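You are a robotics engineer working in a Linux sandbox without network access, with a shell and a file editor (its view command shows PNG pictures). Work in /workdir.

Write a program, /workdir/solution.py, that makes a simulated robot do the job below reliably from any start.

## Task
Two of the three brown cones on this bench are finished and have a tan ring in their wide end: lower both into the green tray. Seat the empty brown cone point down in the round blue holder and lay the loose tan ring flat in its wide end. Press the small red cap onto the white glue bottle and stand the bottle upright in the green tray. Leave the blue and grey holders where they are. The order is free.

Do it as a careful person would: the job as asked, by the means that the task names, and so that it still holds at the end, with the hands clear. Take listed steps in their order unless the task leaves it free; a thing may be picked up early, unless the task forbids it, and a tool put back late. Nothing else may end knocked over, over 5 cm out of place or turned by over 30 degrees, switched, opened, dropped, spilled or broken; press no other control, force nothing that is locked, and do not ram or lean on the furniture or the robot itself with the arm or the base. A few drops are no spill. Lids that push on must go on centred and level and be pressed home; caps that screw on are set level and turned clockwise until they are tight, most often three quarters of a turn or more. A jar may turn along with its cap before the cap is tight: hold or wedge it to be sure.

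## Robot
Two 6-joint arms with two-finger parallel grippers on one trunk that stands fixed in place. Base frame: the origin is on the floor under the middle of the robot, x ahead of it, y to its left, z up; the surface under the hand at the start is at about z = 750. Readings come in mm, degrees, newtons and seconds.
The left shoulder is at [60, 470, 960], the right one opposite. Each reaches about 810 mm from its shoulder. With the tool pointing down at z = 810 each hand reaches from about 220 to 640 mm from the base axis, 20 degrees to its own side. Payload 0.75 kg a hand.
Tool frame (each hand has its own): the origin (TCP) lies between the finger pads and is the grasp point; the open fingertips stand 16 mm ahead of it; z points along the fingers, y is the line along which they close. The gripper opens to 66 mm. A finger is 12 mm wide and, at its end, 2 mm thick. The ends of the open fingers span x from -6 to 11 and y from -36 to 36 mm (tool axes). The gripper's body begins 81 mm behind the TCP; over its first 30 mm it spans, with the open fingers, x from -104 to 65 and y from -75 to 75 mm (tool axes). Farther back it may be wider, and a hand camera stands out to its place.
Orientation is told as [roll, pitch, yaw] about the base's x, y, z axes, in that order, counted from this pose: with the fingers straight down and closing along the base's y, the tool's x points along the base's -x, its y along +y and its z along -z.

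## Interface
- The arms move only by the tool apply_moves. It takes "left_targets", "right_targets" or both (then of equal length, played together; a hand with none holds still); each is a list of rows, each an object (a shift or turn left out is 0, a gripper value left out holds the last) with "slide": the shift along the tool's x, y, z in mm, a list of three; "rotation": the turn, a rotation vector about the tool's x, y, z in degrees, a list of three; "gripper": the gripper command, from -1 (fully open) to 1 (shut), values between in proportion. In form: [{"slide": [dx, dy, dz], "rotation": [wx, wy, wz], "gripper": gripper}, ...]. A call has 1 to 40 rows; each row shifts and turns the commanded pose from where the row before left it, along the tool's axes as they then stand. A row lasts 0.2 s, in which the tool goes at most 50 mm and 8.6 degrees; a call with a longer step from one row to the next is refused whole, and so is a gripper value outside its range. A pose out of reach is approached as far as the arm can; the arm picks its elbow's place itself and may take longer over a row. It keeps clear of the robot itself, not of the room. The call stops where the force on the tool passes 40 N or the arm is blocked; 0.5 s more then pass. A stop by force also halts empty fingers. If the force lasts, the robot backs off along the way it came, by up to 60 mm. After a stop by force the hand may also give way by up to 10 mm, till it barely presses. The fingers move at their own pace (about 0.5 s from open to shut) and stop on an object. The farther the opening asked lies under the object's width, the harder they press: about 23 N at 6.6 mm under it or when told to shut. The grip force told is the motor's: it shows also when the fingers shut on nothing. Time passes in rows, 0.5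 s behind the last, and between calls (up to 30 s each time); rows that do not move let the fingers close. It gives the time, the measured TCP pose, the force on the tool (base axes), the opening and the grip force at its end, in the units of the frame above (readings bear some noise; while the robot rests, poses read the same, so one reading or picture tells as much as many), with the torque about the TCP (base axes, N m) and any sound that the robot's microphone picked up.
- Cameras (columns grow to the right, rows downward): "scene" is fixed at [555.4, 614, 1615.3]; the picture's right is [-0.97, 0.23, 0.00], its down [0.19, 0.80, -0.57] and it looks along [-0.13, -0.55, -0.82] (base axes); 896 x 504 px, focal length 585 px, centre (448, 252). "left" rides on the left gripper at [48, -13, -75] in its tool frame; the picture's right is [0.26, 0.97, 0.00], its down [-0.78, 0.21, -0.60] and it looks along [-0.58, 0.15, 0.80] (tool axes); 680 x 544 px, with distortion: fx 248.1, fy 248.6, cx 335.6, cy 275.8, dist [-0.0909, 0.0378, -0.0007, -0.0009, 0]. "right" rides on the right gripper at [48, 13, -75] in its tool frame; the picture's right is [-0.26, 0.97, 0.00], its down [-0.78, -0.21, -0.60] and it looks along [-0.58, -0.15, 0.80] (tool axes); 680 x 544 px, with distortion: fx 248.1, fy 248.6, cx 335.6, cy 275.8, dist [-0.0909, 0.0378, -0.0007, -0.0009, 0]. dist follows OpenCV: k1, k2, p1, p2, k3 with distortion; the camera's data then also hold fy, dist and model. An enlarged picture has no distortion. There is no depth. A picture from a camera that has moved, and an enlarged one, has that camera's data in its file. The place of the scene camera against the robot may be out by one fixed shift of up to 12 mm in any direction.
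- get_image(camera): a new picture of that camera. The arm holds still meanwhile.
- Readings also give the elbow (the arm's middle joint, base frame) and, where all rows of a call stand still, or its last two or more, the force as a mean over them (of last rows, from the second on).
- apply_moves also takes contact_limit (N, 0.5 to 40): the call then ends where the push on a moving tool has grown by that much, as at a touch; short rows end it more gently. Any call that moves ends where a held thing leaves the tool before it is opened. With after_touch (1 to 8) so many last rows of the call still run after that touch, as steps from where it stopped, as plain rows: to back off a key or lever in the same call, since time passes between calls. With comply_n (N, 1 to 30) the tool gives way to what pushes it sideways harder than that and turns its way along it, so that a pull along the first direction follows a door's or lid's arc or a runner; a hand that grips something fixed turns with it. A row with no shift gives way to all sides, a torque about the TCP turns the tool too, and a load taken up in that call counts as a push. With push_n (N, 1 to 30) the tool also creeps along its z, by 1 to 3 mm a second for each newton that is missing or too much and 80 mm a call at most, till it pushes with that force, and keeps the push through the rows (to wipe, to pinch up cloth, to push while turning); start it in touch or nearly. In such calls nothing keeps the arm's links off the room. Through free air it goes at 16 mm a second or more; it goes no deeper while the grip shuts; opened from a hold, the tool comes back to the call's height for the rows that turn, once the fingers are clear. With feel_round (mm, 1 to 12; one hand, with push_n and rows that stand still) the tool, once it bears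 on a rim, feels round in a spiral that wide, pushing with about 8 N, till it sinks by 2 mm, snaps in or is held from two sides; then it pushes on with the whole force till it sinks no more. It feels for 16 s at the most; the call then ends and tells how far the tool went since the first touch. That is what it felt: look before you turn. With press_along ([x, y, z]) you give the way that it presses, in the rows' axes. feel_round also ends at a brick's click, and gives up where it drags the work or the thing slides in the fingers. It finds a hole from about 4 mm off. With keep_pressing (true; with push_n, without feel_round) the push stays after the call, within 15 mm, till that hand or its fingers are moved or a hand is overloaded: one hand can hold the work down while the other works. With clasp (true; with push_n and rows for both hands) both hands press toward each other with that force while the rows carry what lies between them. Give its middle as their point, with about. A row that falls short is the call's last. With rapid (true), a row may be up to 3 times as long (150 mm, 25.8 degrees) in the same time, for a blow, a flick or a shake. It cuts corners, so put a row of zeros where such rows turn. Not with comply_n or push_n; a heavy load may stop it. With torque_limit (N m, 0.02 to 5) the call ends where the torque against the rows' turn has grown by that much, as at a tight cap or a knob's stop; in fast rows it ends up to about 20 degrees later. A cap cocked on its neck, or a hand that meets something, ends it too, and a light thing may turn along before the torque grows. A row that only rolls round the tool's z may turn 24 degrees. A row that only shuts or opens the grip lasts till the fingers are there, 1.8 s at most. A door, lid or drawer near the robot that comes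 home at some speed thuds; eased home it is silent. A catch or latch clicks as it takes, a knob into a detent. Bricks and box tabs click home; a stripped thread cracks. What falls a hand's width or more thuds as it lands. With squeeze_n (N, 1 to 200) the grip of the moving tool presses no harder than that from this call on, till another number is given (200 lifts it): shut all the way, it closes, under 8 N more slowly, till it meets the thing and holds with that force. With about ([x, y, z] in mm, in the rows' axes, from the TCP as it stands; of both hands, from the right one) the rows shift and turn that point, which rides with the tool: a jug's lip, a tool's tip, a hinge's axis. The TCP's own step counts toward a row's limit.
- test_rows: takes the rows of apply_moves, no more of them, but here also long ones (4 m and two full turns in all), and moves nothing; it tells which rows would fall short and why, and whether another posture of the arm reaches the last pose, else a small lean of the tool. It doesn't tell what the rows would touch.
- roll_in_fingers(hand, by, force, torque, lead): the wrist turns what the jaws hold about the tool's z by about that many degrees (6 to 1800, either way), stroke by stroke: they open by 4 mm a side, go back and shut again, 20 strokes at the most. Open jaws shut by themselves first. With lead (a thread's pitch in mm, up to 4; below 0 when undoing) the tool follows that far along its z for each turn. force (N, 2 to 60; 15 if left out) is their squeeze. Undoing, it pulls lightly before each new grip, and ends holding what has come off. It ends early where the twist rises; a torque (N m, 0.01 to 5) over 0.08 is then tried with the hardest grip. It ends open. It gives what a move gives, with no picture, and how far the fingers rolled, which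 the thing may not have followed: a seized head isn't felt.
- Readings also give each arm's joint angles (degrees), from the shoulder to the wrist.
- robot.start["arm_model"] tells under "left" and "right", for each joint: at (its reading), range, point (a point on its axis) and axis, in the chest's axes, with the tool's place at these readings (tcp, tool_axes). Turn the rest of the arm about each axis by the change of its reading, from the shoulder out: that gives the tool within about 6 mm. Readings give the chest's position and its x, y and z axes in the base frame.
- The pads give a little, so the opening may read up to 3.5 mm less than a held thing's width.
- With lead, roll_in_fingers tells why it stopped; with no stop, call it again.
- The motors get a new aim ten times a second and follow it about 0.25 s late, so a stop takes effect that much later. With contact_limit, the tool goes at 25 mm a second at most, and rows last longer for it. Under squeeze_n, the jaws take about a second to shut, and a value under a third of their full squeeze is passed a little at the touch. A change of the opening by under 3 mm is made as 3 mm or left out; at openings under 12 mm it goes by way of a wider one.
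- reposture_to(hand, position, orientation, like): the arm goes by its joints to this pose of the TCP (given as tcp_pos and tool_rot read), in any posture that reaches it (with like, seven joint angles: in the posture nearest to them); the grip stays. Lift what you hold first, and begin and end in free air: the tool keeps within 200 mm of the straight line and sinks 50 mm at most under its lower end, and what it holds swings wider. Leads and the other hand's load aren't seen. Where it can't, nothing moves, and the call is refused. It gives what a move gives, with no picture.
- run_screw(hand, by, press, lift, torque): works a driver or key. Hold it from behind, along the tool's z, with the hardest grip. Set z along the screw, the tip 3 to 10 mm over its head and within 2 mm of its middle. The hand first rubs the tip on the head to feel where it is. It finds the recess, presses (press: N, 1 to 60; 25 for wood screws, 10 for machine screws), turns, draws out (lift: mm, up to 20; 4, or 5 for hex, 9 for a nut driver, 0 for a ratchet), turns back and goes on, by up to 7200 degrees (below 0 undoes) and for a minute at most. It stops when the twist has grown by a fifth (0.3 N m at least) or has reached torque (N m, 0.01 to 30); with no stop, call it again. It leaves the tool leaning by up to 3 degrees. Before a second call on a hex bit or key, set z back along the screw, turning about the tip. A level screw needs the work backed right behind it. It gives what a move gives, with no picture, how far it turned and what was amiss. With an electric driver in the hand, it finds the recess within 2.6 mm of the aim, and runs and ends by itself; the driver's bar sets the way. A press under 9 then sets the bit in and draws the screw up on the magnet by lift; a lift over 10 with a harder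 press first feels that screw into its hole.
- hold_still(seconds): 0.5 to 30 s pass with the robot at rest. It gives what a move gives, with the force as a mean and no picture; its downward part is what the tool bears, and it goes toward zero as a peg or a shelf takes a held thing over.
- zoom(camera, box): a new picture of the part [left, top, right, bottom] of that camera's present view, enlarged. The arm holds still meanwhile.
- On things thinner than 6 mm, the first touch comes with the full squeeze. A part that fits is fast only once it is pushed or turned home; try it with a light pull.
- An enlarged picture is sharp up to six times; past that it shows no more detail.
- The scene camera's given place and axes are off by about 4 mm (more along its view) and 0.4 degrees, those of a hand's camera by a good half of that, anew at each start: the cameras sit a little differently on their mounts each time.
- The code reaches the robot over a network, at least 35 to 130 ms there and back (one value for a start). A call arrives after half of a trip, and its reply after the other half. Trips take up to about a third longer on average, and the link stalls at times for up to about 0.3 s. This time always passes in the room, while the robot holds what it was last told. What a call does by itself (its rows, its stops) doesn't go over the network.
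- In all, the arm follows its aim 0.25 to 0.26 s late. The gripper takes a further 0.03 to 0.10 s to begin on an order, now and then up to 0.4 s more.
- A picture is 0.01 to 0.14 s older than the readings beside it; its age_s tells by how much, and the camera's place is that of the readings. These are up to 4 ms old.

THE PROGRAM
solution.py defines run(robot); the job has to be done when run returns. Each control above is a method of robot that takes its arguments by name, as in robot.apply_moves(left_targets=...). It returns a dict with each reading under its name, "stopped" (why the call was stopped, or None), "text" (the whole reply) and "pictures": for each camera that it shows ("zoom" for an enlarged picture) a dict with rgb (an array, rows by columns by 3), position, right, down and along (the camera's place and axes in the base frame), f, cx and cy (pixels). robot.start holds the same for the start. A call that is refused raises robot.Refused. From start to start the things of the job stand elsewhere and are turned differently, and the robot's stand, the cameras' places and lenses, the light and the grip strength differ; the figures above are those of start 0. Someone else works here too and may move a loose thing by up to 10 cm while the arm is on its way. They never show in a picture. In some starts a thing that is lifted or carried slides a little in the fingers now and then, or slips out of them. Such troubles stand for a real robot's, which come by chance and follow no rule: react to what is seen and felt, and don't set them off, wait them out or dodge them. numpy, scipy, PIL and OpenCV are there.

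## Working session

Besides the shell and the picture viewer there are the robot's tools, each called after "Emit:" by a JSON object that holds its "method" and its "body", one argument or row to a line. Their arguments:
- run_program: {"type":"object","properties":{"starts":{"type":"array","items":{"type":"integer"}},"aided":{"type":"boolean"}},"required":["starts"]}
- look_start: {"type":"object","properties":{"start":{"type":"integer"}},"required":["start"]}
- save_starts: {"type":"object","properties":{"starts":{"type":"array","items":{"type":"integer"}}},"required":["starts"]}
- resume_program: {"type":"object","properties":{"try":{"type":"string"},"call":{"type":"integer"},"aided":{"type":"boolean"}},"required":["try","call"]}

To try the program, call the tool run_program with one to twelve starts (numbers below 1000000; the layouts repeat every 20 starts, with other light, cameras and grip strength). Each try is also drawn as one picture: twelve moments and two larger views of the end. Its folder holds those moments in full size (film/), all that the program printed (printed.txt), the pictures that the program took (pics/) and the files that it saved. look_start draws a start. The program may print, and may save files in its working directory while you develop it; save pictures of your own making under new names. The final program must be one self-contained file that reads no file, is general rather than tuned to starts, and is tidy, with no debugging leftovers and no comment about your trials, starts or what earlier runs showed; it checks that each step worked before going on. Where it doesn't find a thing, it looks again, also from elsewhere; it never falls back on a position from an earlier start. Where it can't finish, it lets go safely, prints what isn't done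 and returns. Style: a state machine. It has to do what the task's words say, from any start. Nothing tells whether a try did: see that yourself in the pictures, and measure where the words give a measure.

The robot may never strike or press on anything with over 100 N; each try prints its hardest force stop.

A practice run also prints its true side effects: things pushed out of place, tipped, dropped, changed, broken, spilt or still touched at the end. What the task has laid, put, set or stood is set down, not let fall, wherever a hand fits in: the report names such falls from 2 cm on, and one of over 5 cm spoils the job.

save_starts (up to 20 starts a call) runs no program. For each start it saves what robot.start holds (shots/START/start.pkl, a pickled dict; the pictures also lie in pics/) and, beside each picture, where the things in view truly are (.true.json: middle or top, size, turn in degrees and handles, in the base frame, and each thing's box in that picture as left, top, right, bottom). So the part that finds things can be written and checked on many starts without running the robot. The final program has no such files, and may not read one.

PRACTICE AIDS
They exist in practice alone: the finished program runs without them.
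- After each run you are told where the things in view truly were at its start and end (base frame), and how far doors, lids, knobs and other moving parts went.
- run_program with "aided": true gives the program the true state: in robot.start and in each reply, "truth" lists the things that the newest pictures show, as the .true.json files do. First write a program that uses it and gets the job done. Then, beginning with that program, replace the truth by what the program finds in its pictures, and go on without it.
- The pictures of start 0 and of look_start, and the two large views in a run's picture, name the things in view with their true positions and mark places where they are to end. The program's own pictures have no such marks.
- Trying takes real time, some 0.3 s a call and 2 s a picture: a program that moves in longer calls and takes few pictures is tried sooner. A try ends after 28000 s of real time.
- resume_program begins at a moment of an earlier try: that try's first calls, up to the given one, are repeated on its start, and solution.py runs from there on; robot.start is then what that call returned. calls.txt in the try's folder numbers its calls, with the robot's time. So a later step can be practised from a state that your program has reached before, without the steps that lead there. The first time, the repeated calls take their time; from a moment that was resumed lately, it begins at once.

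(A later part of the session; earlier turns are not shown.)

```bash
cd /workdir && cat src/g_job.py
```

```text
# ---------------------------------------------------------------- the job

STEPS = {"first cone": "tray", "second cone": "tray", "cap": "bottle", "bottle": "tray",
         "empty cone": "blue holder", "ring": "empty cone"}
UNDONE = {
    "first cone": "a finished cone is not in the tray",
    "second cone": "a finished cone is not in the tray",
    "cap": "the cap is not pressed onto the bottle",
    "bottle": "the bottle does not stand in the tray",
    "empty cone": "the empty cone is not seated in the blue holder",
    "ring": "the ring does not lie flat in its cone",
}
MOST_ATTEMPTS = 7
MOST_TROUBLES = 25
MOST_LOOKOUTS = 14
SEARCH_GRID = box((420, 640), (0, -200, 200, -400, 400), (BENCH_Z,))
COMFORTABLE = 16.0
CAP_FORCE = 27.0


class Job:
    """The state machine. Each state is a method that returns the next one."""

    def __init__(self, robot):
        self.world = World(robot)
        self.things = self.world.things
        self.attempts, self.troubles = collections.Counter(), 0
        self.arm = self.thing = self.host = self.pick = self.place = self.origin = self.way_out = None
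        self.hopeless, self.calibrated, self.reviewed = set(), False, False
        self.laid, self.fallen = [], set()

    def run(self):
        state = self.survey
        while state:
            try:
                state = state()
            except (Trouble, ValueError) as trouble:
                print(f"{state.__name__}: {trouble}")
                self.troubles += 1
                state = self.recover if self.troubles < MOST_TROUBLES else self.give_up
        undone = [UNDONE[name] for name in STEPS if not self.done(name)]
        print("Not done: " + "; ".join(undone) if undone else "The job is done.")

    # -------- what is known

    def known(self, name):
        return name in self.things and self.things[name].trust > 0

    def done(self, name):
        if not (self.known(name) and STEPS[name] in self.things):
            return False
        thing, host = self.things[name], self.things[STEPS[name]]
        if name == "ring":
            return thing.carrier is host and tilt(thing.local) < 8
        if name == "cap":
            return thing.carrier is host and self.world.snapped()
        if name == "empty cone":
            return thing.carrier is None and self.world.holder_of(thing) is host and self.world.seated(thing)
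        return thing.carrier is None and self.world.in_tray(thing) and (thing.shape is CONE or tilt(thing.T) < 10)

    def fell(self, name):
        """Whether a thing of its shape has fallen, and this one is nowhere that something was set down."""
        thing = self.things[name]
        return thing.shape in self.fallen and all(np.linalg.norm(thing.middle - spot) > 35 for spot in self.laid)

    def ready(self, name):
        """Whether the step can be begun as things stand. What fell into its place is set down anew."""
        if not (self.known(name) and self.known(STEPS[name])) or self.done(name) and not self.fell(name):
            return False
        host = self.things[STEPS[name]]
        if name == "empty cone":
            return all(self.world.holder_of(t) is not host for t in self.things.values() if t.name != name)
        if name == "ring":
            return self.done("empty cone")
        return name != "cap" or tilt(host.T) < 10

    def doubtful(self):
        """The names of the things that need another look."""
        certain = [t.name for t in self.things.values()
                   if t.trust >= 1 and (t.shape is not CONE or t.handled or t.tan_seen)]
        return [name for name in KINDS if name not in certain and name not in self.hopeless]

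    def overlook(self, point, arms):
        arm, q = lookout(point, arms)
        go(self.world, arm, q)
        return self.world.view(arm.side)

    def views(self):
        """Views of the bench, for as long as something is missing: ever closer and from elsewhere."""
        world = self.world
        world.overview = world.view("scene")
        yield world.overview
        if not self.calibrated:
            for arm in world.arms.values():
                points = [t.position for t in self.things.values() if t.shape is CONE] or [np.r_[450, 0, BENCH_Z]]
                with contextlib.suppress(OutOfReach):
                    yield self.overlook(min(points, key=lambda p: np.linalg.norm(p - arm.shoulder)), [arm])
            self.calibrated = True
        visited = []
        while self.doubtful() and len(visited) < MOST_LOOKOUTS:
            points = [self.things[name].middle for name in self.doubtful() if name in self.things]
            focus = points[0] if points else SEARCH_GRID[0]
            points += sorted(SEARCH_GRID, key=lambda p: np.linalg.norm(p - focus))
            points = [p for p in points if all(np.linalg.norm((p - v)[:2]) > 60 for v in visited)]
            if not points:
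                break
            visited.append(np.r_[points[0][:2], BENCH_Z])
            yield world.zoom(visited[-1], 330)
            if self.doubtful():
                with contextlib.suppress(OutOfReach):
                    yield self.overlook(visited[-1], world.arms.values())

    def sight(self, wanted):
        """Looks through the working hand's camera and makes sure that nothing has moved."""
        world = self.world
        moved = world.look(world.view(self.arm.side), wanted)
        if not moved and wanted.trust <= 0:
            moved = world.look(world.zoom(wanted.middle, 330), wanted)
        if moved:
            raise Trouble(f"the {moved[0].name} has moved")
        if wanted.trust <= 0:
            raise Trouble(f"the {wanted.name} is gone")

    def holding(self):
        return self.arm.opening > KINDS[self.thing.name].widths[0]

    def check_hold(self):
        if not self.holding():
            raise Trouble(f"the fingers do not hold the {self.thing.name}")

    def over_place(self, height):
        """The tool pose that holds the thing this high over its place."""
        return shifted(self.host.T @ self.place.pose, height * UP) @ inverse(self.thing.local)

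    def sight_place(self):
        """Looks at the place and at the held thing, which must not have slid far since the plan."""
        planned = self.over_place(0)
        self.check_hold()
        self.sight(self.host)
        if (np.linalg.norm(difference(self.over_place(0), planned).reshape(2, 3), axis=1) > (12, 8)).any():
            raise Trouble(f"the {self.thing.name} has slid in the fingers")

    def let_go(self):
        arm, kind = self.arm, KINDS[self.thing.name]
        arm.grip(kind.opening)
        self.world.settle(self.thing)
        self.world.jostle(self.host)
        arm.held = None
        for thing in [self.thing] + self.world.riders(self.thing):
            thing.witnesses = {"hand": 0.6}
        self.way_out = backed(arm.T, kind.standoff)

    # -------- states

    def survey(self):
        for arm in self.world.arms.values():
            park(self.world, arm)
        for view in self.views():
            doubtful = self.doubtful()
            self.world.look(view)
            for name in KINDS:
                if name in doubtful + self.doubtful():
                    self.world.find(view, name)
            self.world.sort_cones(view)
        self.hopeless.update(self.doubtful())
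        return self.choose

    def choose(self):
        """Takes the first step that can be done in comfort, else the least awkward one."""
        options = []
        for name, host in STEPS.items():
            if self.ready(name) and self.attempts[name] < MOST_ATTEMPTS:
                way = plan_transfer(self.world, self.things[name], self.things[host])
                if way:
                    cost = way.cost + (2 * LAST_RESORT if name == "bottle" and not self.done("cap") else 0)
                    options.append((cost, name, way))
                    if cost < COMFORTABLE:
                        break
        if not options:
            return self.finish if self.reviewed else self.review
        _, name, self.pick = min(options)
        self.arm, self.thing, self.host = self.pick.arm, self.things[name], self.things[STEPS[name]]
        self.attempts[name] += 1
        self.hopeless.discard(name)
        self.reviewed = False
        return self.approach

    def approach(self):
        arm, thing, grip, kind = self.arm, self.thing, self.pick.pose, KINDS[self.thing.name]
        arm.grip(kind.opening)
        go(self.world, arm, self.pick.q)
        self.sight(thing)
        self.way_out = backed(thing.T @ grip, kind.standoff)
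        if arm.miss(self.way_out) > 4:
            arm.move(self.way_out)
        arm.move(backed(thing.T @ grip, 0.45 * kind.standoff), 12, 2.0)
        self.sight(thing)
        arm.move(thing.T @ grip, 10, 1.5)
        self.sight(thing)
        if arm.miss(thing.T @ grip) > 2:
            arm.move(thing.T @ grip, 10, 1.5)
        return self.grip

    def grip(self):
        arm, thing = self.arm, self.thing
        arm.grip(0)
        if not self.holding() or arm.opening > KINDS[thing.name].widths[1]:
            raise Trouble(f"the fingers have missed the {thing.name}")
        holder = self.world.holder_of(thing)
        if holder:
            socket = bearing(thing.T[:3, 0]) + (0 if self.world.seated(thing) else 30)
            holder.local = pose(holder.position, rot_z(socket))
            self.world.jostle(holder)
        thing.local, thing.carrier = inverse(closed_on(thing, arm.T)), arm
        arm.held, self.origin, self.way_out, thing.handled = thing, (thing.T, arm.T), None, True
        across = apply(thing.local, apply(inverse(thing.local), FINGER_TIP)[2] * UP)[1]
        thing.local = shifted(thing.local, [0, -across, 0])
        self.world.belief.restart(thing, GRIP_SLACK)
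        arm.move(shifted(arm.T, KINDS[thing.name].lift * UP), 12)
        return self.carry

    def carry(self):
        self.check_hold()
        self.sight(self.host)
        self.place = plan_place(self.world, self.arm, self.thing, self.host, inverse(self.thing.local))
        if self.place is None:
            return self.put_back
        travel(self.world, self.arm, self.place.q)
        return self.lower

    def lower(self):
        arm, hover = self.arm, hover_height(self.thing, self.host)
        self.sight_place()
        self.way_out = self.over_place(hover)
        arm.move(self.way_out, 12, 3.0)
        if self.host.shape is TRAY:
            arm.move(self.over_place(15), 12)
            self.sight_place()
            arm.move(self.over_place(0), 8, 2.0)
            return self.release
        for _ in range(3):
            arm.move(self.over_place(hover - 17), 8, 1.0)
            self.sight_place()
            if arm.miss(self.over_place(hover - 17)) < 1.5:
                break
        if self.thing.shape is CAP:
            return self.thread
        arm.move(self.over_place(0), 8, 1.0)
        return self.release

    def thread(self):
        """Feels the cap over the nozzle's tip, varying the aim in depth, which the camera judges least well."""
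        arm, tip = self.arm, BOTTLE.height - CAP_SEAT
        for beyond in (-0.5, -2.0, 1.0):
            self.world.look(self.world.zoom(apply(self.host.T, CAP_SEAT * UP), 180))
            offset = beyond * unit((self.thing.position - arm.camera.position) * [1, 1, 0])
            arm.move(shifted(self.over_place(tip + 6), offset), 8, 1.0)
            if arm.probe(shifted(self.over_place(tip - 10), offset)) < 5.5:
                return self.press
            arm.move(self.over_place(tip + 9), 6)
            self.world.jostle(self.host)
            self.sight_place()
        raise Trouble("the cap does not go over the nozzle")

    def press(self):
        arm = self.arm
        if arm.probe(self.over_place(4)) > 12:
            raise Trouble("the cap sticks on the nozzle")
        arm.move(self.over_place(4), 6, 1.5)
        seated = shifted(arm.T, apply(self.host.T, CAP_SEAT * UP) - self.thing.position)
        arm.press(seated, CAP_FORCE, self.world.snapped)
        if not self.world.snapped() and arm.T[2, 3] < seated[2, 3] - 8:
            raise Trouble("the bottle is not under the cap")
        return self.release

    def release(self):
        thing = self.thing
        self.check_hold()
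        self.let_go()
        if thing.name in PERCHES:
            self.world.perch(thing)
        else:
            self.laid.append(thing.middle)
        return self.check

    def check(self):
        world = self.world
        self.arm.move(self.way_out, 10)
        self.way_out = None
        world.look(world.view(self.arm.side), self.thing)
        if self.doubtful():
            world.look(world.zoom(self.thing.middle, 330))
        return self.survey if self.doubtful() else self.choose

    def review(self):
        """Looks the work over once more from close by."""
        self.hopeless.clear()
        for name in ("tray", "blue holder"):
            if self.known(name):
                with contextlib.suppress(OutOfReach):
                    self.world.look(self.overlook(self.things[name].position, self.world.arms.values()))
        self.reviewed = True
        return self.survey

    def put_back(self):
        """Sets the held thing down where it was taken; if it lay there, then where it can be taken better."""
        arm, thing = self.arm, self.thing
        rest, tool = self.origin
        relay = plan_relay(self.world, arm, self.host, rest, tool) if lying(thing.at(rest)) else None
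        T = (relay.pose if relay else rest) @ inverse(thing.local)
        above = shifted(T, KINDS[thing.name].lift * UP)
        if relay or arm.miss(above) > 40:
            travel(self.world, arm, relay.q if relay else arm.nearest(above, self.pick.q))
        arm.move(above, 12, 2.0)
        arm.move(T, 8, 2.0)
        self.let_go()
        return self.check

    def recover(self):
        arm, way_out, self.way_out = self.arm, self.way_out, None
        if arm is None:
            return self.survey
        if arm.held:
            arm.grip(0)
        if arm.held and not self.holding():
            height = self.thing.middle[2]
            self.let_go()
            self.way_out = None
            if self.thing.name not in PERCHES and height > self.thing.middle[2] + 15:
                self.fallen.add(self.thing.shape)
            for thing in [self.thing] + self.world.riders(self.thing):
                thing.witnesses = {}
        if not arm.held:
            arm.grip(KINDS[self.thing.name].opening)
        if way_out is not None:
            arm.move(way_out, 12)
        if arm.held:
            self.attempts[self.thing.name] += 1
            go_on = self.attempts[self.thing.name] < MOST_ATTEMPTS and self.known(self.host.name)
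            return self.carry if go_on else self.put_back
        return self.survey

    def give_up(self):
        """Leaves the hands empty and as clear as they will go."""
        arm, thing = self.arm, self.thing
        if arm and arm.held:
            with contextlib.suppress(Trouble):
                self.put_back()
            if arm.held:
                with contextlib.suppress(Trouble):
                    arm.probe(shifted(arm.T, (BENCH_Z - apply(thing.T, thing.shape.points)[:, 2].min()) * UP))
            with contextlib.suppress(Trouble):
                if arm.held:
                    self.let_go()
                arm.move(self.way_out, 10)
        return self.finish

    def finish(self):
        for arm in self.world.arms.values():
            with contextlib.suppress(Trouble):
                park(self.world, arm)
        return None


def run(robot):
    Job(robot).run()
```

```bash
cd /workdir && cat src/f_plan.py
```

```text
# ---------------------------------------------------------------- planning

ROOMY = 30.0
CONE_CENTROID = 66.0
LAST_RESORT = 100.0
MOST_WAYS = 300
Way = collections.namedtuple("Way", "cost arm pose q")


class Obstacles:
    """What a moving hand has to keep clear of. Fingers and load may come close to the things aimed at."""

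    def __init__(self, world, arm, aimed_at=(), carried=None):
        things = [t for t in world.things.values() if carried is None or carried not in (t, t.carrier)]
        things += [part for other in world.arms.values() if other is not arm for part in other.hand()]
        clouds = [(t, apply(t.T, t.shape.cloud)) for t in things]
        self.all = cKDTree(np.vstack([cloud for _, cloud in clouds]))
        self.beside = cKDTree(np.vstack([c for t, c in clouds if t not in aimed_at and t.carrier not in aimed_at]))

    def room(self, solids, T, exact=True):
        """The room that the solids, posed in the tool frame, have at T. Inexact: of their corners only."""
        room = np.full(T.shape[:-2], ROOMY)
        for solid in solids:
            S = T @ solid.local
            points = solid.shape.corners @ np.swapaxes(S[..., :3, :3], -1, -2) + S[..., None, :3, 3]
            bulky = solid.name in ("palm", "wrist")
            tree = self.all if bulky else self.beside
            if exact:
                near = tree.data[tree.query_ball_point(apply(S, solid.centre), solid.shape.radius + ROOMY)]
                gap = min(part.gap(apply(inverse(S), near), ROOMY) for part in solid.shape.parts)
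            else:
                gap = tree.query(points, distance_upper_bound=ROOMY)[0].min(-1)
            room = np.minimum(room, np.minimum(gap, PLATFORM.depths(points).min(-1)) + (0 if bulky else 4))
            if solid.shape.colour == "black":
                room = np.minimum(room, points[..., 2].min(-1) - BENCH_Z + (0 if bulky else 6))
        return room


def load_of(world, thing, grip):
    """The thing and what rides on it, as solids in the tool frame."""
    return [thing.at(inverse(grip))] + [t.at(inverse(grip) @ t.local) for t in world.riders(thing)]


def postures(arm, runs):
    """The best joints for each run of tool poses, and how awkward they are (infinite if unusable)."""
    q = arm.solve(runs)
    usable = ((q > LOWEST_JOINTS) & (q < HIGHEST_JOINTS)).all((-1, -2)) \
        & (np.abs(q[..., 4]) > SINGULAR_PITCH).all(-1) & (np.ptp(q, axis=-2) < 50).all(-1)
    cost = (0.15 * np.maximum(70 - q[..., 2], 0) + 0.25 * np.maximum(28 - np.abs(q[..., 4]), 0)
            + 0.01 * np.abs(q[..., 3]) + 0.05 * np.maximum(np.abs(q[..., 3]) - 100, 0) + 0.005 * np.abs(q[..., 5]))
    cost = np.where(usable, cost.max(-1), np.inf)
    best = cost.argmin(0), np.arange(len(runs))
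    return q[best], cost[best]


def backed(T, distance):
    return shifted(T, -distance * T[..., :3, 2])


def cramp(room):
    return np.interp(room, (0, 6, 12, 25), (LAST_RESORT, 7.4, 2.6, 0), left=np.inf)


def ways(arm, poses, runs, costs, bound, room):
    """The poses whose runs the arm can make, cheapest first. The exact room is only reckoned when needed."""
    q, awkward = postures(arm, runs)
    costs = costs + awkward
    usable = np.flatnonzero(costs < np.inf)
    queue = sorted((cost, False, k) for cost, k in zip(costs[usable] + cramp(bound(runs[usable])), usable))[:MOST_WAYS]
    while queue and queue[0][0] < np.inf:
        cost, checked, k = heapq.heappop(queue)
        if checked:
            yield Way(cost, arm, poses[k], q[k, 0])
        else:
            heapq.heappush(queue, (costs[k] + cramp(room(poses[k], runs[k])), True, k))


def lying(thing):
    return tilt(thing.T) > 30 and KINDS[thing.name].lying is not None


def closed_on(thing, tool):
    """The tool's pose in the thing's frame once the fingers have closed and turned a lying thing square."""
    axis, across = thing.T[:3, 2], tool[:3, 1]
    turn = np.degrees(np.arctan(axis @ across / (np.cross(axis, UP) @ across))) if lying(thing) else 0
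    return inverse(nudged(thing.T, turn * np.eye(6)[5], apply(tool, FINGER_TIP))) @ tool


def grips_on(thing):
    """The tool poses at which the thing may be taken as it rests, and their costs."""
    kind = KINDS[thing.name]
    frame = pose(apply(thing.T, kind.waist * UP), rot_z(bearing(thing.T[:3, 2]))) if lying(thing) else thing.T
    T, costs = map(np.array, zip(*(kind.lying if lying(thing) else kind.standing)))
    return frame @ T, costs


def picks(world, arm, thing):
    """Ways to take the thing; their poses are the tool's in the thing's frame."""
    kind, holder = KINDS[thing.name], world.holder_of(thing) or thing
    T, costs = grips_on(thing)
    runs = np.stack([backed(T, kind.standoff), backed(T, kind.standoff / 2), T, shifted(T, kind.lift * UP)], 1)
    around, lifting = Obstacles(world, arm, [thing, holder]), Obstacles(world, arm, [holder], thing)
    hand = arm.hand(kind.opening)

    def room(_, run):
        load = load_of(world, thing, closed_on(thing, run[2]))
        return min(*(around.room(hand, T) for T in run[:3]), lifting.room(hand + load, run[3]))

    costs = costs + np.where(T[:, 2, 2] > -0.2, np.inf, 0)
    return ways(arm, inverse(thing.T) @ T, runs, costs, lambda runs: around.room(hand, runs[:, 2], False), room)


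def tray_places(world, thing, grip):
    """Poses in the tray's frame at which to let the thing go, with the cost of falling and crowding.

    A cone that is still to come is left the part of the tray that its arm reaches best.
    """
    tray, turns = world.things["tray"], rot_z(np.array(ALL_ROUND))
    if thing.shape is CONE:
        R = (turns[:, None, None] @ rot_y(np.array([80, 71, 62]))[:, None] @ turns).reshape(-1, 3, 3)
        centroid, gap = CONE_CENTROID, 5.0
    else:
        R, centroid, gap = turns, 30.0, 0.0
    R = R[(R @ grip[:3, 2])[:, 2] < -0.45]
    points = R @ (thing.shape.points - centroid * UP).T
    low, high = points.min(2), points.max(2)
    spots = box(range(-80, 81, 20), range(-100, 101, 20), (TRAY_FLOOR[2],))[:, None]
    to_wall = (TRAY_FLOOR - np.maximum(spots + high, -spots - low))[..., :2].min(-1)
    on_bench = apply(tray.T, spots)
    taken = [t.middle for t in world.things.values() if t is not thing and t.shape in (CONE, BOTTLE)]
    for cone in (world.things.get(name) for name in ("first cone", "second cone")):
        if cone and cone is not thing and thing.shape is CONE and not world.in_tray(cone):
            shoulder = min((arm.shoulder for arm in world.arms.values()), key=lambda s: np.linalg.norm(s - cone.middle))
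            handiest = on_bench[np.linalg.norm(on_bench - shoulder, axis=-1).argmin(), 0]
            taken.append(0.25 * tray.position + 0.75 * handiest)
    apart = np.linalg.norm((on_bench - taken)[..., :2], axis=-1).min(1, keepdims=True)
    costs = (0.4 * (low[:, 2].max(initial=-np.inf) - low[:, 2]) + 0.1 * np.maximum(25 - to_wall, 0)
             + 0.12 * np.maximum(110 - apart, 0) + 2 * (1 + (R @ grip[:3, 2])[:, 2]))
    usable = (to_wall > 8) & (apart > 50)
    return pose(spots + (gap - low[:, 2:]) * UP - centroid * R[:, :, 2], R)[usable], costs[usable]


def seats(thing, grip):
    """Poses in its host's frame at which to let the thing go, with the cost of meeting a socket askew."""
    if thing.shape is RING:
        tips = apply(grip, BLADE_POINTS)[:, 2].min()
        return pose((CONE.height + 3 - tips) * UP, rot_z(np.arange(0, 360, 60))), 0.0
    turns = np.arange(0, 360, 10)
    if thing.shape is CAP:
        return pose(CAP_SEAT * UP, rot_z(turns)), 0.0
    askew = np.abs(wrap(turns, 60))
    return pose((CONE_SEAT + 1 + askew[:, None] / 4) * UP, rot_z(turns)), 0.8 * askew


def hover_height(thing, host):
    return 65.0 if host is None or host.shape in (TRAY, BLUE_HOLDER) else 35.0 if thing.shape is RING else 55.0


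def set_downs(world, arm, thing, grip, poses, costs, host=None):
    """Ways to let the held thing go at one of the poses, given in the host's frame or else in the base's."""
    kind = KINDS[thing.name]
    T = (host.T if host else np.eye(4)) @ poses @ grip
    runs = np.stack([shifted(T, hover_height(thing, host) * UP), T, backed(T, kind.standoff)], 1)
    around = Obstacles(world, arm, [host] if host and host.shape is not TRAY else [], thing)
    hand = arm.hand(kind.opening)
    loaded = hand + load_of(world, thing, grip)

    def room(_, run):
        return min(around.room(loaded, run[0]), around.room(loaded, run[1]), around.room(hand, run[2]))

    return ways(arm, poses, runs, costs, lambda runs: around.room(loaded, runs[:, 1], False), room)


def plan_place(world, arm, thing, host, grip):
    """The best way to bring the thing, held with this grip, to its host, or None."""
    poses, costs = tray_places(world, thing, grip) if host.shape is TRAY else seats(thing, grip)
    return next(set_downs(world, arm, thing, grip, poses, costs, host), None)


def plan_relay(world, arm, host, lay, tool):
    """The best way to lay the held thing down for a better grip by either arm, or None.

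    It was lying at the pose lay and was taken from there with the tool at this pose.
    """
    thing, lain = arm.held, arm.held.at(lay)
    spots, clutter = world.free_spots(thing)
    turns = pose(R=rot_z(np.array(ALL_ROUND))) @ pose(-lain.middle * [1, 1, 0])
    moves = shifted(turns, spots[:, None]).reshape(-1, 4, 4)
    moves = shifted(moves, -apply(lay, thing.shape.points)[:, 2].min() * UP)
    ease = np.full(len(moves), 1e-4)
    square = [T for T, cost in zip(*grips_on(lain)) if cost == LYING_COST]
    for taker, T in itertools.product(world.arms.values(), square):
        if plan_place(world, taker, thing, host, inverse(lay) @ T):
            ease += np.exp(-postures(taker, (moves @ T)[:, None])[1] / 4)
    poses = moves @ tool @ thing.local
    poses = shifted(poses, (BENCH_Z + 2 - apply(poses[0], thing.shape.points)[:, 2].min()) * UP)
    costs = np.repeat(clutter + np.linalg.norm(spots - host.position, axis=1) / 50, len(turns)) - 4 * np.log(ease)
    return next(set_downs(world, arm, thing, inverse(thing.local), poses, costs), None)


def plan_transfer(world, thing, host):
    """The way of taking the thing that serves best for the whole transfer, or None.

    If no grip on a lying thing serves, the easiest one is given, to turn the thing with.
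    """
    best, lowest, places = None, np.inf, {}
    for pick in heapq.merge(*(picks(world, arm, thing) for arm in world.arms.values()), key=lambda way: way.cost):
        if pick.cost >= lowest:
            break
        grip = closed_on(thing, thing.T @ pick.pose)
        slant = pick.arm, round(bearing(grip[2, ::2]) / 5)
        if slant not in places:
            places[slant] = plan_place(world, pick.arm, thing, host, grip)
        cost = pick.cost + (places[slant].cost if places[slant] else LAST_RESORT if lying(thing) else np.inf)
        if cost < lowest:
            best, lowest = pick, cost
    return best and best._replace(cost=lowest)


def raised(arm, q, height):
    """The joints with the shoulder drawn back until the tool is at least that high."""
    for lift in range(0, 60, 2):
        lifted = q - lift * np.eye(6)[1]
        if arm.true(lifted)[2, 3] >= height:
            break
    return lifted


def stretches(arm, start, end):
    """The joint path, cut in two where the wrist would straighten, which rows cannot pass."""
    if start[4] * end[4] > 0:
        return [arm.swing(start, end, 40)]
    straight = start + (end - start) * start[4] / (start[4] - end[4])
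    bend = 0.8 * SINGULAR_PITCH * np.sign(end[4]) * np.eye(6)[4]
    return [arm.swing(start, straight - bend, 40), np.vstack([straight + bend, arm.swing(straight + bend, end, 40)])]


def travel(world, arm, goal):
    """Takes the arm to these joints: up, across above everything, and down."""
    solids = arm.hand() + (load_of(world, arm.held, inverse(arm.held.local)) if arm.held else [])
    obstacles = Obstacles(world, arm, carried=arm.held)
    for height in range(900, 1200, 30):
        start, end = raised(arm, arm.q, height), raised(arm, goal, height)
        across = stretches(arm, start, end)
        if all(obstacles.room(solids, arm.true(q)) >= ROOMY for q in np.vstack(across)):
            break
    else:
        raise Trouble("no clear way")
    up = arm.swing(arm.q, start, 30) if start[1] < arm.q[1] else np.zeros((0, 6))
    if not arm.in_step:
        if len(up):
            arm.follow(up)
        arm.reposture(start)
    else:
        across[0] = np.vstack([up, across[0]])
    across[-1] = np.vstack([across[-1], arm.swing(end, goal, 25)])
    arm.follow(across[0])
    for stretch in across[1:]:
        arm.reposture(stretch[0])
        arm.follow(stretch[1:])


def park(world, arm):
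    """Folds the arm back over the robot's own platform, out of the way and out of the picture."""
    T = pose(arm.shoulder + 265 * level(-60 * arm.outward) + 90 * UP, aim(-60 * arm.outward, 85))
    goal = solutions(arm.shoulder, T)[0]
    if np.abs(goal - arm.q).max() > 5:
        travel(world, arm, goal)


def go(world, arm, goal):
    """Takes the arm to these joints once the other one is out of the way."""
    for other in world.arms.values():
        if other is not arm:
            park(world, other)
    travel(world, arm, goal)


def lookout(point, arms):
    """An arm and its joints from which its camera overlooks the point."""
    options = []
    for arm in arms:
        axes = [aim(bearing(point - arm.shoulder), dip) for dip in (68, 60, 75, 50)]
        q, cost = postures(arm, np.array([[backed(pose(point + 40 * UP, R), 190 / -R[2, 2])] for R in axes]))
        cost = cost + np.arange(len(axes)) + np.linalg.norm(point - arm.shoulder) / 100
        options.append((cost.min(), arm, q[cost.argmin(), 0]))
    cost, arm, q = min(options, key=lambda option: option[0])
    if np.isinf(cost):
        raise OutOfReach("no view of that place")
    return arm, q
```

```bash
cd /workdir && cat src/e_world.py
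```

```text
# ---------------------------------------------------------------- what is on the bench

BENCH_LOW, BENCH_HIGH = np.array([280.0, -560.0]), np.array([800.0, 560.0])
SCENE_SLACK = np.array([8.0, 8.0, 8.0, 0.4, 0.4, 0.4])
RESTING_SLACK = np.array([8.0, 8.0, 0.3, 0.3, 0.3, 10.0])
JOSTLE_SLACK = np.array([2.0, 2.0, 0.0, 0.0, 0.0, 0.5])
GRIP_SLACK = np.array([1.5, 0.6, 1.5, 2.0, 3.0, 2.0])
CREEP_SLACK = np.array([2.0, 0.2, 2.0, 0.7, 3.0, 0.7])
SLIDE_SLACK = np.array([6.0, 0.5, 6.0, 3.0, 12.0, 3.0])
STRAY = 150.0
CONE_SEAT = 4.0
RING_SEAT = 83.0
CAP_SEAT = 79.0
PERCHES = {"ring": ("empty cone", RING_SEAT, [2.0, 2.0, 3.0, 6.0, 6.0, 6.0]),
           "cap": ("bottle", CAP_SEAT, [0.5, 0.5, 1.5, 1.0, 1.0, 1.0])}
LYING_COST = 8.0
FINGER_TIP = np.array([4.0, 0.0, 16.3])


def resting(shape, R, turns):
    """The shape lying on the level with these axes, its middle over the origin, at each turn."""
    T = pose(-R @ shape.centre, R)
    return list(pose(R=rot_z(np.array(turns))) @ shifted(T, -apply(T, shape.points)[:, 2].min() * UP))


def grips(headings, dips, height, depth, cost):
    """Tool poses with the fingertips that deep past a point on the z axis, each with its cost."""
    return [(pose(height * UP - aim(heading, dip) @ (FINGER_TIP - depth * UP), aim(heading, dip)), cost(heading, dip))
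            for heading in headings for dip in dips]


def grips_astride(shape, R, waist, opening, depths):
    """Grips round the waist of the shape as it lies with these axes along x, the waist at the origin.

    The hand may be rolled about the shape's axis, with a depth given for each roll, and twisted, by
    which the closing fingers will turn the thing. It is shifted so that the open blades clear
    both thing and ground.
    """
    points = (np.vstack([part.skin(2) for part in shape.parts]) - waist * UP) @ R.T
    tips = box((0, 9), (-opening / 2, opening / 2), (FINGER_TIP[2],))
    headings = [end + twist for end in (0, 180) for twist in range(-48, 49, 12)]
    found = []
    for roll in {side * roll for roll in depths for side in (1, -1)}:
        for T, twist in grips(headings, range(30, 151, 10), 0, depths[abs(roll)], lambda h, _: abs(wrap(h, 180))):
            T = pose(R=from_rotvec(roll * R[:, 2])) @ T
            x, y, z = apply(inverse(T), points).T
            y = y[np.abs(x - FINGER_TIP[0]) < np.where(z < FINGER_TIP[2], 10 - 0.3 * z, 0)]
            spare = (opening - np.ptp(y)) / 2
            uphill = np.sign(T[2, 1]) * max(spare - 5, 0) if roll else 0
            T = T @ pose([0, (y.max() + y.min()) / 2 + uphill, 0])
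            if spare > 2.5 and apply(T, tips)[:, 2].min() > points[:, 2].min() + 1:
                found.append((T, LYING_COST + twist / 8 + abs(roll) / 30 + 2 * max(6 - spare, 0)))
    return found


ALL_ROUND, SIXTH, FLATS = range(0, 360, 15), range(0, 60, 20), range(0, 360, 60)
UPRIGHT, OVER = np.eye(3), rot_x(180)
CONE_LYING, CAP_LYING, BOTTLE_LYING = rot_y(71.5) @ rot_z(-30), rot_y(92.4), rot_y(90) @ rot_z(90)
# How a kind of thing rests, as it should and after a fall, and the fit that counts as finding it.
# Then how it is taken: standing, or lying and at which height along its axis; the opening for that and
# the widths that the fingers may close on; how far off the hand pauses and how high it lifts at first.
Kind = collections.namedtuple("Kind", "shape usual fallen sure standing lying waist opening widths standoff lift",
                              defaults=[None] * 7)
CONES = Kind(
    CONE, resting(CONE, UPRIGHT, SIXTH), resting(CONE, CONE_LYING, ALL_ROUND) + resting(CONE, OVER, SIXTH), 0.55,
    grips(FLATS, (14, 20, 28, 35), 57.5, 0, lambda _, dip: (dip - 22) ** 2 / 60),
    grips_astride(CONE, CONE_LYING, 53, FULLY_OPEN, {0: 10, 18: 5, 30: 1.7}), 53, FULLY_OPEN, (34, 63), 75, 60)
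KINDS = {
    "tray": Kind(TRAY, resting(TRAY, UPRIGHT, range(0, 180, 10)), [], 0.4),
    "blue holder": Kind(BLUE_HOLDER, [np.eye(4)], [], 0.5),
    "grey holder": Kind(GREY_HOLDER, [np.eye(4)], [], 0.5),
    "first cone": CONES,
    "second cone": CONES,
    "empty cone": CONES,
    "ring": Kind(
        RING, resting(RING, UPRIGHT, SIXTH), resting(RING, OVER, SIXTH), 0.6,
        grips(FLATS, range(50, 131, 10), 14.7, 8, lambda _, dip: abs(dip - 90) / 10),
        None, None, FULLY_OPEN, (52, 62), 55, 40),
    "cap": Kind(
        CAP, [np.eye(4)], resting(CAP, CAP_LYING, ALL_ROUND), 0.72,
        grips(ALL_ROUND, (50, 60, 70, 80, 90, 105), 23, 8, lambda _, dip: abs(dip - 80) / 15),
        grips_astride(CAP, CAP_LYING, 19, 36, {0: 2.5}), 19, 36, (5, 15), 60, 40),
    "bottle": Kind(
        BOTTLE, resting(BOTTLE, UPRIGHT, range(0, 180, 45)), resting(BOTTLE, BOTTLE_LYING, ALL_ROUND), 0.45,
        grips(ALL_ROUND, (30, 45, 60, 75, 90, 140), 67.5, 4, lambda _, dip: abs(dip - 60) / 15),
        grips_astride(BOTTLE, BOTTLE_LYING, 70, 42, {0: 5, 15: 4, 30: 3}), 70, 42, (9, 24), 75, 40),
}


class World:
    """The things found so far, and the cameras that keep them up to date."""

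    def __init__(self, robot):
        self.robot, self.belief, self.things, self.sounds = robot, Belief(), {}, []
        self.arms = {side: Arm(robot, side, self.belief, self.sounds) for side in ("left", "right")}
        self.scene = Body(camera_pose(robot.start["pictures"]["scene"]))
        self.belief.restart(self.scene, SCENE_SLACK)
        self.white = {name: bench_colour(picture["rgb"]) for name, picture in robot.start["pictures"].items()}
        self.viewpoints = set()
        self.overview = self.view("scene", robot.start["pictures"]["scene"])

    def view(self, name, picture=None):
        picture = picture or self.robot.get_image(camera=name)["pictures"][name]
        own = self.arms.get(name)
        camera = own.camera if own else self.scene
        blinds = [part for arm in self.arms.values()
                  for part in (arm.blades() + arm.behind_blades() if arm is own else arm.whole())]
        eye = camera.position
        viewpoint = next((earlier for earlier in self.viewpoints if np.linalg.norm(earlier - eye) < 80), tuple(eye))
        self.viewpoints.add(viewpoint)
        return View(picture, camera, self.white[name], blinds, viewpoint)

    def zoom(self, point, span):
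        """The scene camera's view of about span mm around the point."""
        whole = self.overview
        size = whole.size * np.clip(span / whole.pixel(point) / whole.size[1], 1 / 6, 1)
        corner = np.clip(whole.project(point)[0] - size / 2, 0, whole.size - size)
        frame = np.r_[corner, corner + size].astype(int).tolist()
        return self.view("scene", self.robot.zoom(camera="scene", box=frame)["pictures"]["zoom"])

    def snapped(self):
        """Whether the cap was heard to snap on and has not popped off since."""
        return self.sounds[-1:] == ["snap"]

    def in_tray(self, thing):
        tray = self.things.get("tray", thing)
        return tray is not thing and (np.abs(apply(inverse(tray.T), thing.middle)[:2]) < TRAY_FLOOR[:2]).all()

    def holder_of(self, thing):
        """The holder that the thing stands in, if any."""
        holders = [t for t in self.things.values() if t.shape in HOLDERS]
        if thing.shape is CONE and tilt(thing.T) < 30:
            return next((t for t in holders if np.linalg.norm((t.position - thing.middle)[:2]) < 20), None)
        return None

    def seated(self, cone):
        """Whether a cone in a holder is down in its six-sided socket, rather than lodged askew."""
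        return cone.position[2] - self.holder_of(cone).position[2] < CONE_SEAT + 3.5

    def riders(self, thing):
        return [t for t in self.things.values() if t.carrier is thing]

    def put(self, thing):
        """Enters the thing as resting on the bench, in the tray or in a holder."""
        holder = self.holder_of(thing)
        floor = BENCH_Z + (CONE_SEAT if holder else TRAY_FLOOR[2] * self.in_tray(thing))
        thing.ride(None)
        thing.local = shifted(thing.T, (floor - apply(thing.T, thing.shape.points)[:, 2].min()) * UP)
        self.things[thing.name] = thing
        play = [0, 0, 5 if thing.handled else 1, 1.5, 1.5, 0] if holder else 0
        self.belief.restart(thing, np.maximum(RESTING_SLACK, play))

    def jostle(self, thing):
        """Allows for a thing having been pushed a little by the work."""
        if thing and thing.carrier is None:
            self.belief.loosen(thing, JOSTLE_SLACK)

    def settle(self, thing):
        """Enters a thing that was let go as having come to rest in the nearest way."""
        T, middle = thing.T, thing.middle
        if tilt(T) < 30:
            rest = pose(R=rot_z(bearing(T[:3, 0])))
        else:
            rest = max(KINDS[thing.name].fallen, key=lambda rest: rest[:3, 2] @ T[:3, 2])
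        thing.carrier, thing.local = None, shifted(rest, middle - apply(rest, thing.centre))
        self.put(thing)

    def perch(self, thing, local=None):
        """Enters the ring as lying in its cone, or the cap as sitting on the bottle."""
        host, height, slack = PERCHES[thing.name]
        thing.carrier, thing.local = self.things[host], pose(height * UP) if local is None else local
        self.things[thing.name] = thing
        self.belief.restart(thing, slack)

    def apart_from(self, thing):
        return [t for t in self.things.values() if thing not in (t, t.carrier)]

    def free_spots(self, thing):
        """Spots on the bench, no nearer its edge than the holders, and a cost for what is on or beside each."""
        edge = min((t.position[0] for t in self.things.values() if t.shape in HOLDERS), default=BENCH_LOW[0] + 120)
        spots = box(edge + np.arange(15, 250, 35), range(-420, 421, 35), (BENCH_Z,))
        others = np.vstack([apply(t.T, t.shape.cloud) for t in self.apart_from(thing)])
        gaps = cKDTree(others[:, :2]).query(spots[:, :2])[0]
        uv = self.overview.project(spots[:, None] + np.vstack([loop(radius, 0) for radius in (15, 35, 55)]))[0]
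        covered = (sample(self.overview.likeness("bench"), uv) < 0.3).mean(1)
        return spots[gaps > 45], (0.2 * np.maximum(85 - gaps, 0) + 60 * np.minimum(covered, 0.25))[gaps > 45]

    def follow_slide(self, view, thing):
        """Finds the held thing anew if looser fits, lower in the fingers, show that it has slid."""
        others, riders = self.apart_from(thing), self.riders(thing)
        down = -thing.carrier.T[2, :3] * [1, 0, 1]
        starts = [(0, CREEP_SLACK)] + [(drop, SLIDE_SLACK) for drop in (0, 10, 20, 30)]
        still, *slid = (try_out(view, Thing(thing.name, thing.shape, shifted(thing.local, drop * down), thing.carrier),
                                slack, others, riders, True) for drop, slack in starts)
        best = max(slid, key=merit)
        if merit(best) > max(merit(still) + 0.12, 0.35):
            thing.local = best.local
        self.belief.loosen(thing, CREEP_SLACK)

    def update(self, view):
        """Corrects everything by the view, leaving out what is not where it was thought to be."""
        for thing in self.things.values():
            thing.seen = thing.quality = 0.0
        things = [t for t in self.things.values() if view.covers(t)]
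        arm = view.camera.carrier
        fingers = [b for b in view.blinds if b.name == "finger" and b.carrier is arm and not arm.held]
        for _ in range(3):
            fit = Fit(self.belief, view, things + fingers, self.things.values())
            fit.search()
            fit.search()
            fit.refine()
            if not any(astray(t) for t in things):
                fit.keep()
                break
            fit.undo()
            things = [t for t in things if not astray(t)]
        for thing in self.things.values():
            if merit(thing) > 0.3:
                thing.witnesses[view.viewpoint] = max(merit(thing), thing.witnesses.get(view.viewpoint, 0))
            elif astray(thing) and thing.seen > 0.5 and (arm or view.viewpoint in thing.witnesses):
                thing.witnesses = {"against": -0.45}

    def candidates(self, view, thing, near):
        """Poses of the thing that fit the view, the likelier kinds first, each with a handicap."""
        kind, others = KINDS[thing.name], self.apart_from(thing)
        low, high = BENCH_LOW, BENCH_HIGH
        if near is not None:
            low, high = np.maximum(low, near[:2] - STRAY), np.minimum(high, near[:2] + STRAY)
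        disturbed = thing.handled or thing.name in self.things and thing.trust <= 0
        host, height, slack = PERCHES.get(thing.name, (None, 0, 0))
        if thing.handled and host in self.things and tilt(self.things[host].T) < 10:
            trial = Thing(thing.name, thing.shape, pose(height * UP), self.things[host])
            yield try_out(view, trial, slack, others, search=True), -0.1
        riders = [t for t in self.riders(thing) if t.shape is CAP and self.snapped()]
        for rests, handicap in ((kind.usual, 0.0), (kind.fallen if disturbed else [], 0.05)):
            for trial in detect(view, thing, riders, others, rests, low, high) if rests else ():
                yield trial, handicap

    def find(self, view, name, near=None):
        """Looks for the thing in the view and adopts a find that clearly beats what was known."""
        if name == "cap" and self.snapped():
            return False
        kind = KINDS[name]
        thing = self.things.get(name) or Thing(name, kind.shape, np.eye(4))
        earlier = max(thing.witnesses.values(), default=0) if near is None else merit(thing) + 0.15
        best, to_beat = None, max(kind.sure, merit(thing) + 0.15, earlier + 0.1)
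        for trial, handicap in self.candidates(view, thing, near) if to_beat < 1 else ():
            if merit(trial) - handicap > to_beat and trial.seen > 0.35:
                best, to_beat = trial, merit(trial) - handicap
            if to_beat > 0.93:
                break
        if best is None:
            return False
        thing.local = pose(best.position, thing.T[:3, :3]) if thing.shape in HOLDERS else best.local
        thing.carrier, thing.tan_seen = best.carrier, []
        thing.witnesses = {view.viewpoint: merit(best)}
        if best.carrier:
            self.perch(thing, best.local)
        else:
            self.put(thing)
        fit = Fit(self.belief, view, [thing], self.things.values())
        fit.refine()
        fit.keep()
        return True

    def look(self, view, wanted=None):
        """Takes the view in. Returns the things that have turned up elsewhere in it."""
        arm = view.camera.carrier
        if arm and arm.held:
            self.follow_slide(view, arm.held)
        self.update(view)
        suspect = [t for t in self.things.values() if t.carrier is None and t.seen > 0.4 and t.shape is not TRAY
                   and (t.trust < 0 or t is wanted and t.quality < KINDS[t.name].sure)]
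        return [t for t in suspect if self.find(view, t.name, t.middle)]

    def note_tan(self, view, cone):
        """Notes how much tan the cone shows in its wide end, if the view can tell."""
        points = apply(cone.T, np.vstack([loop(radius, 88) for radius in (17, 21, 25)]))
        uv, inside = view.project(points)
        inside &= ~view.hidden(points, [t for t in self.things.values() if t.carrier is not cone] + view.blinds)
        if inside.mean() > 0.3 and merit(cone) > 0.3:
            cone.tan_seen.append(sample(view.likeness("tan"), uv[inside]).mean())

    def sort_cones(self, view):
        """Names the untouched cones after what their wide ends show; the one in the blue holder is the first."""
        cones = [t for t in self.things.values() if t.shape is CONE and not t.handled]
        for cone in cones:
            self.note_tan(view, cone)
        for cone in cones:
            del self.things[cone.name]

        def misfit(cone, name):
            in_blue = self.holder_of(cone) is self.things.get("blue holder", cone)
            tan = np.mean(cone.tan_seen or 0.55)
            return abs(tan - (name != "empty cone")) + 0.01 * (in_blue != (name == "first cone"))

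        free = [name for name, kind in KINDS.items() if kind is CONES and name not in self.things]
        names = min(itertools.permutations(free, len(cones)), key=lambda names: sum(map(misfit, cones, names)))
        for cone, name in zip(cones, names):
            cone.name, self.things[name] = name, cone
```

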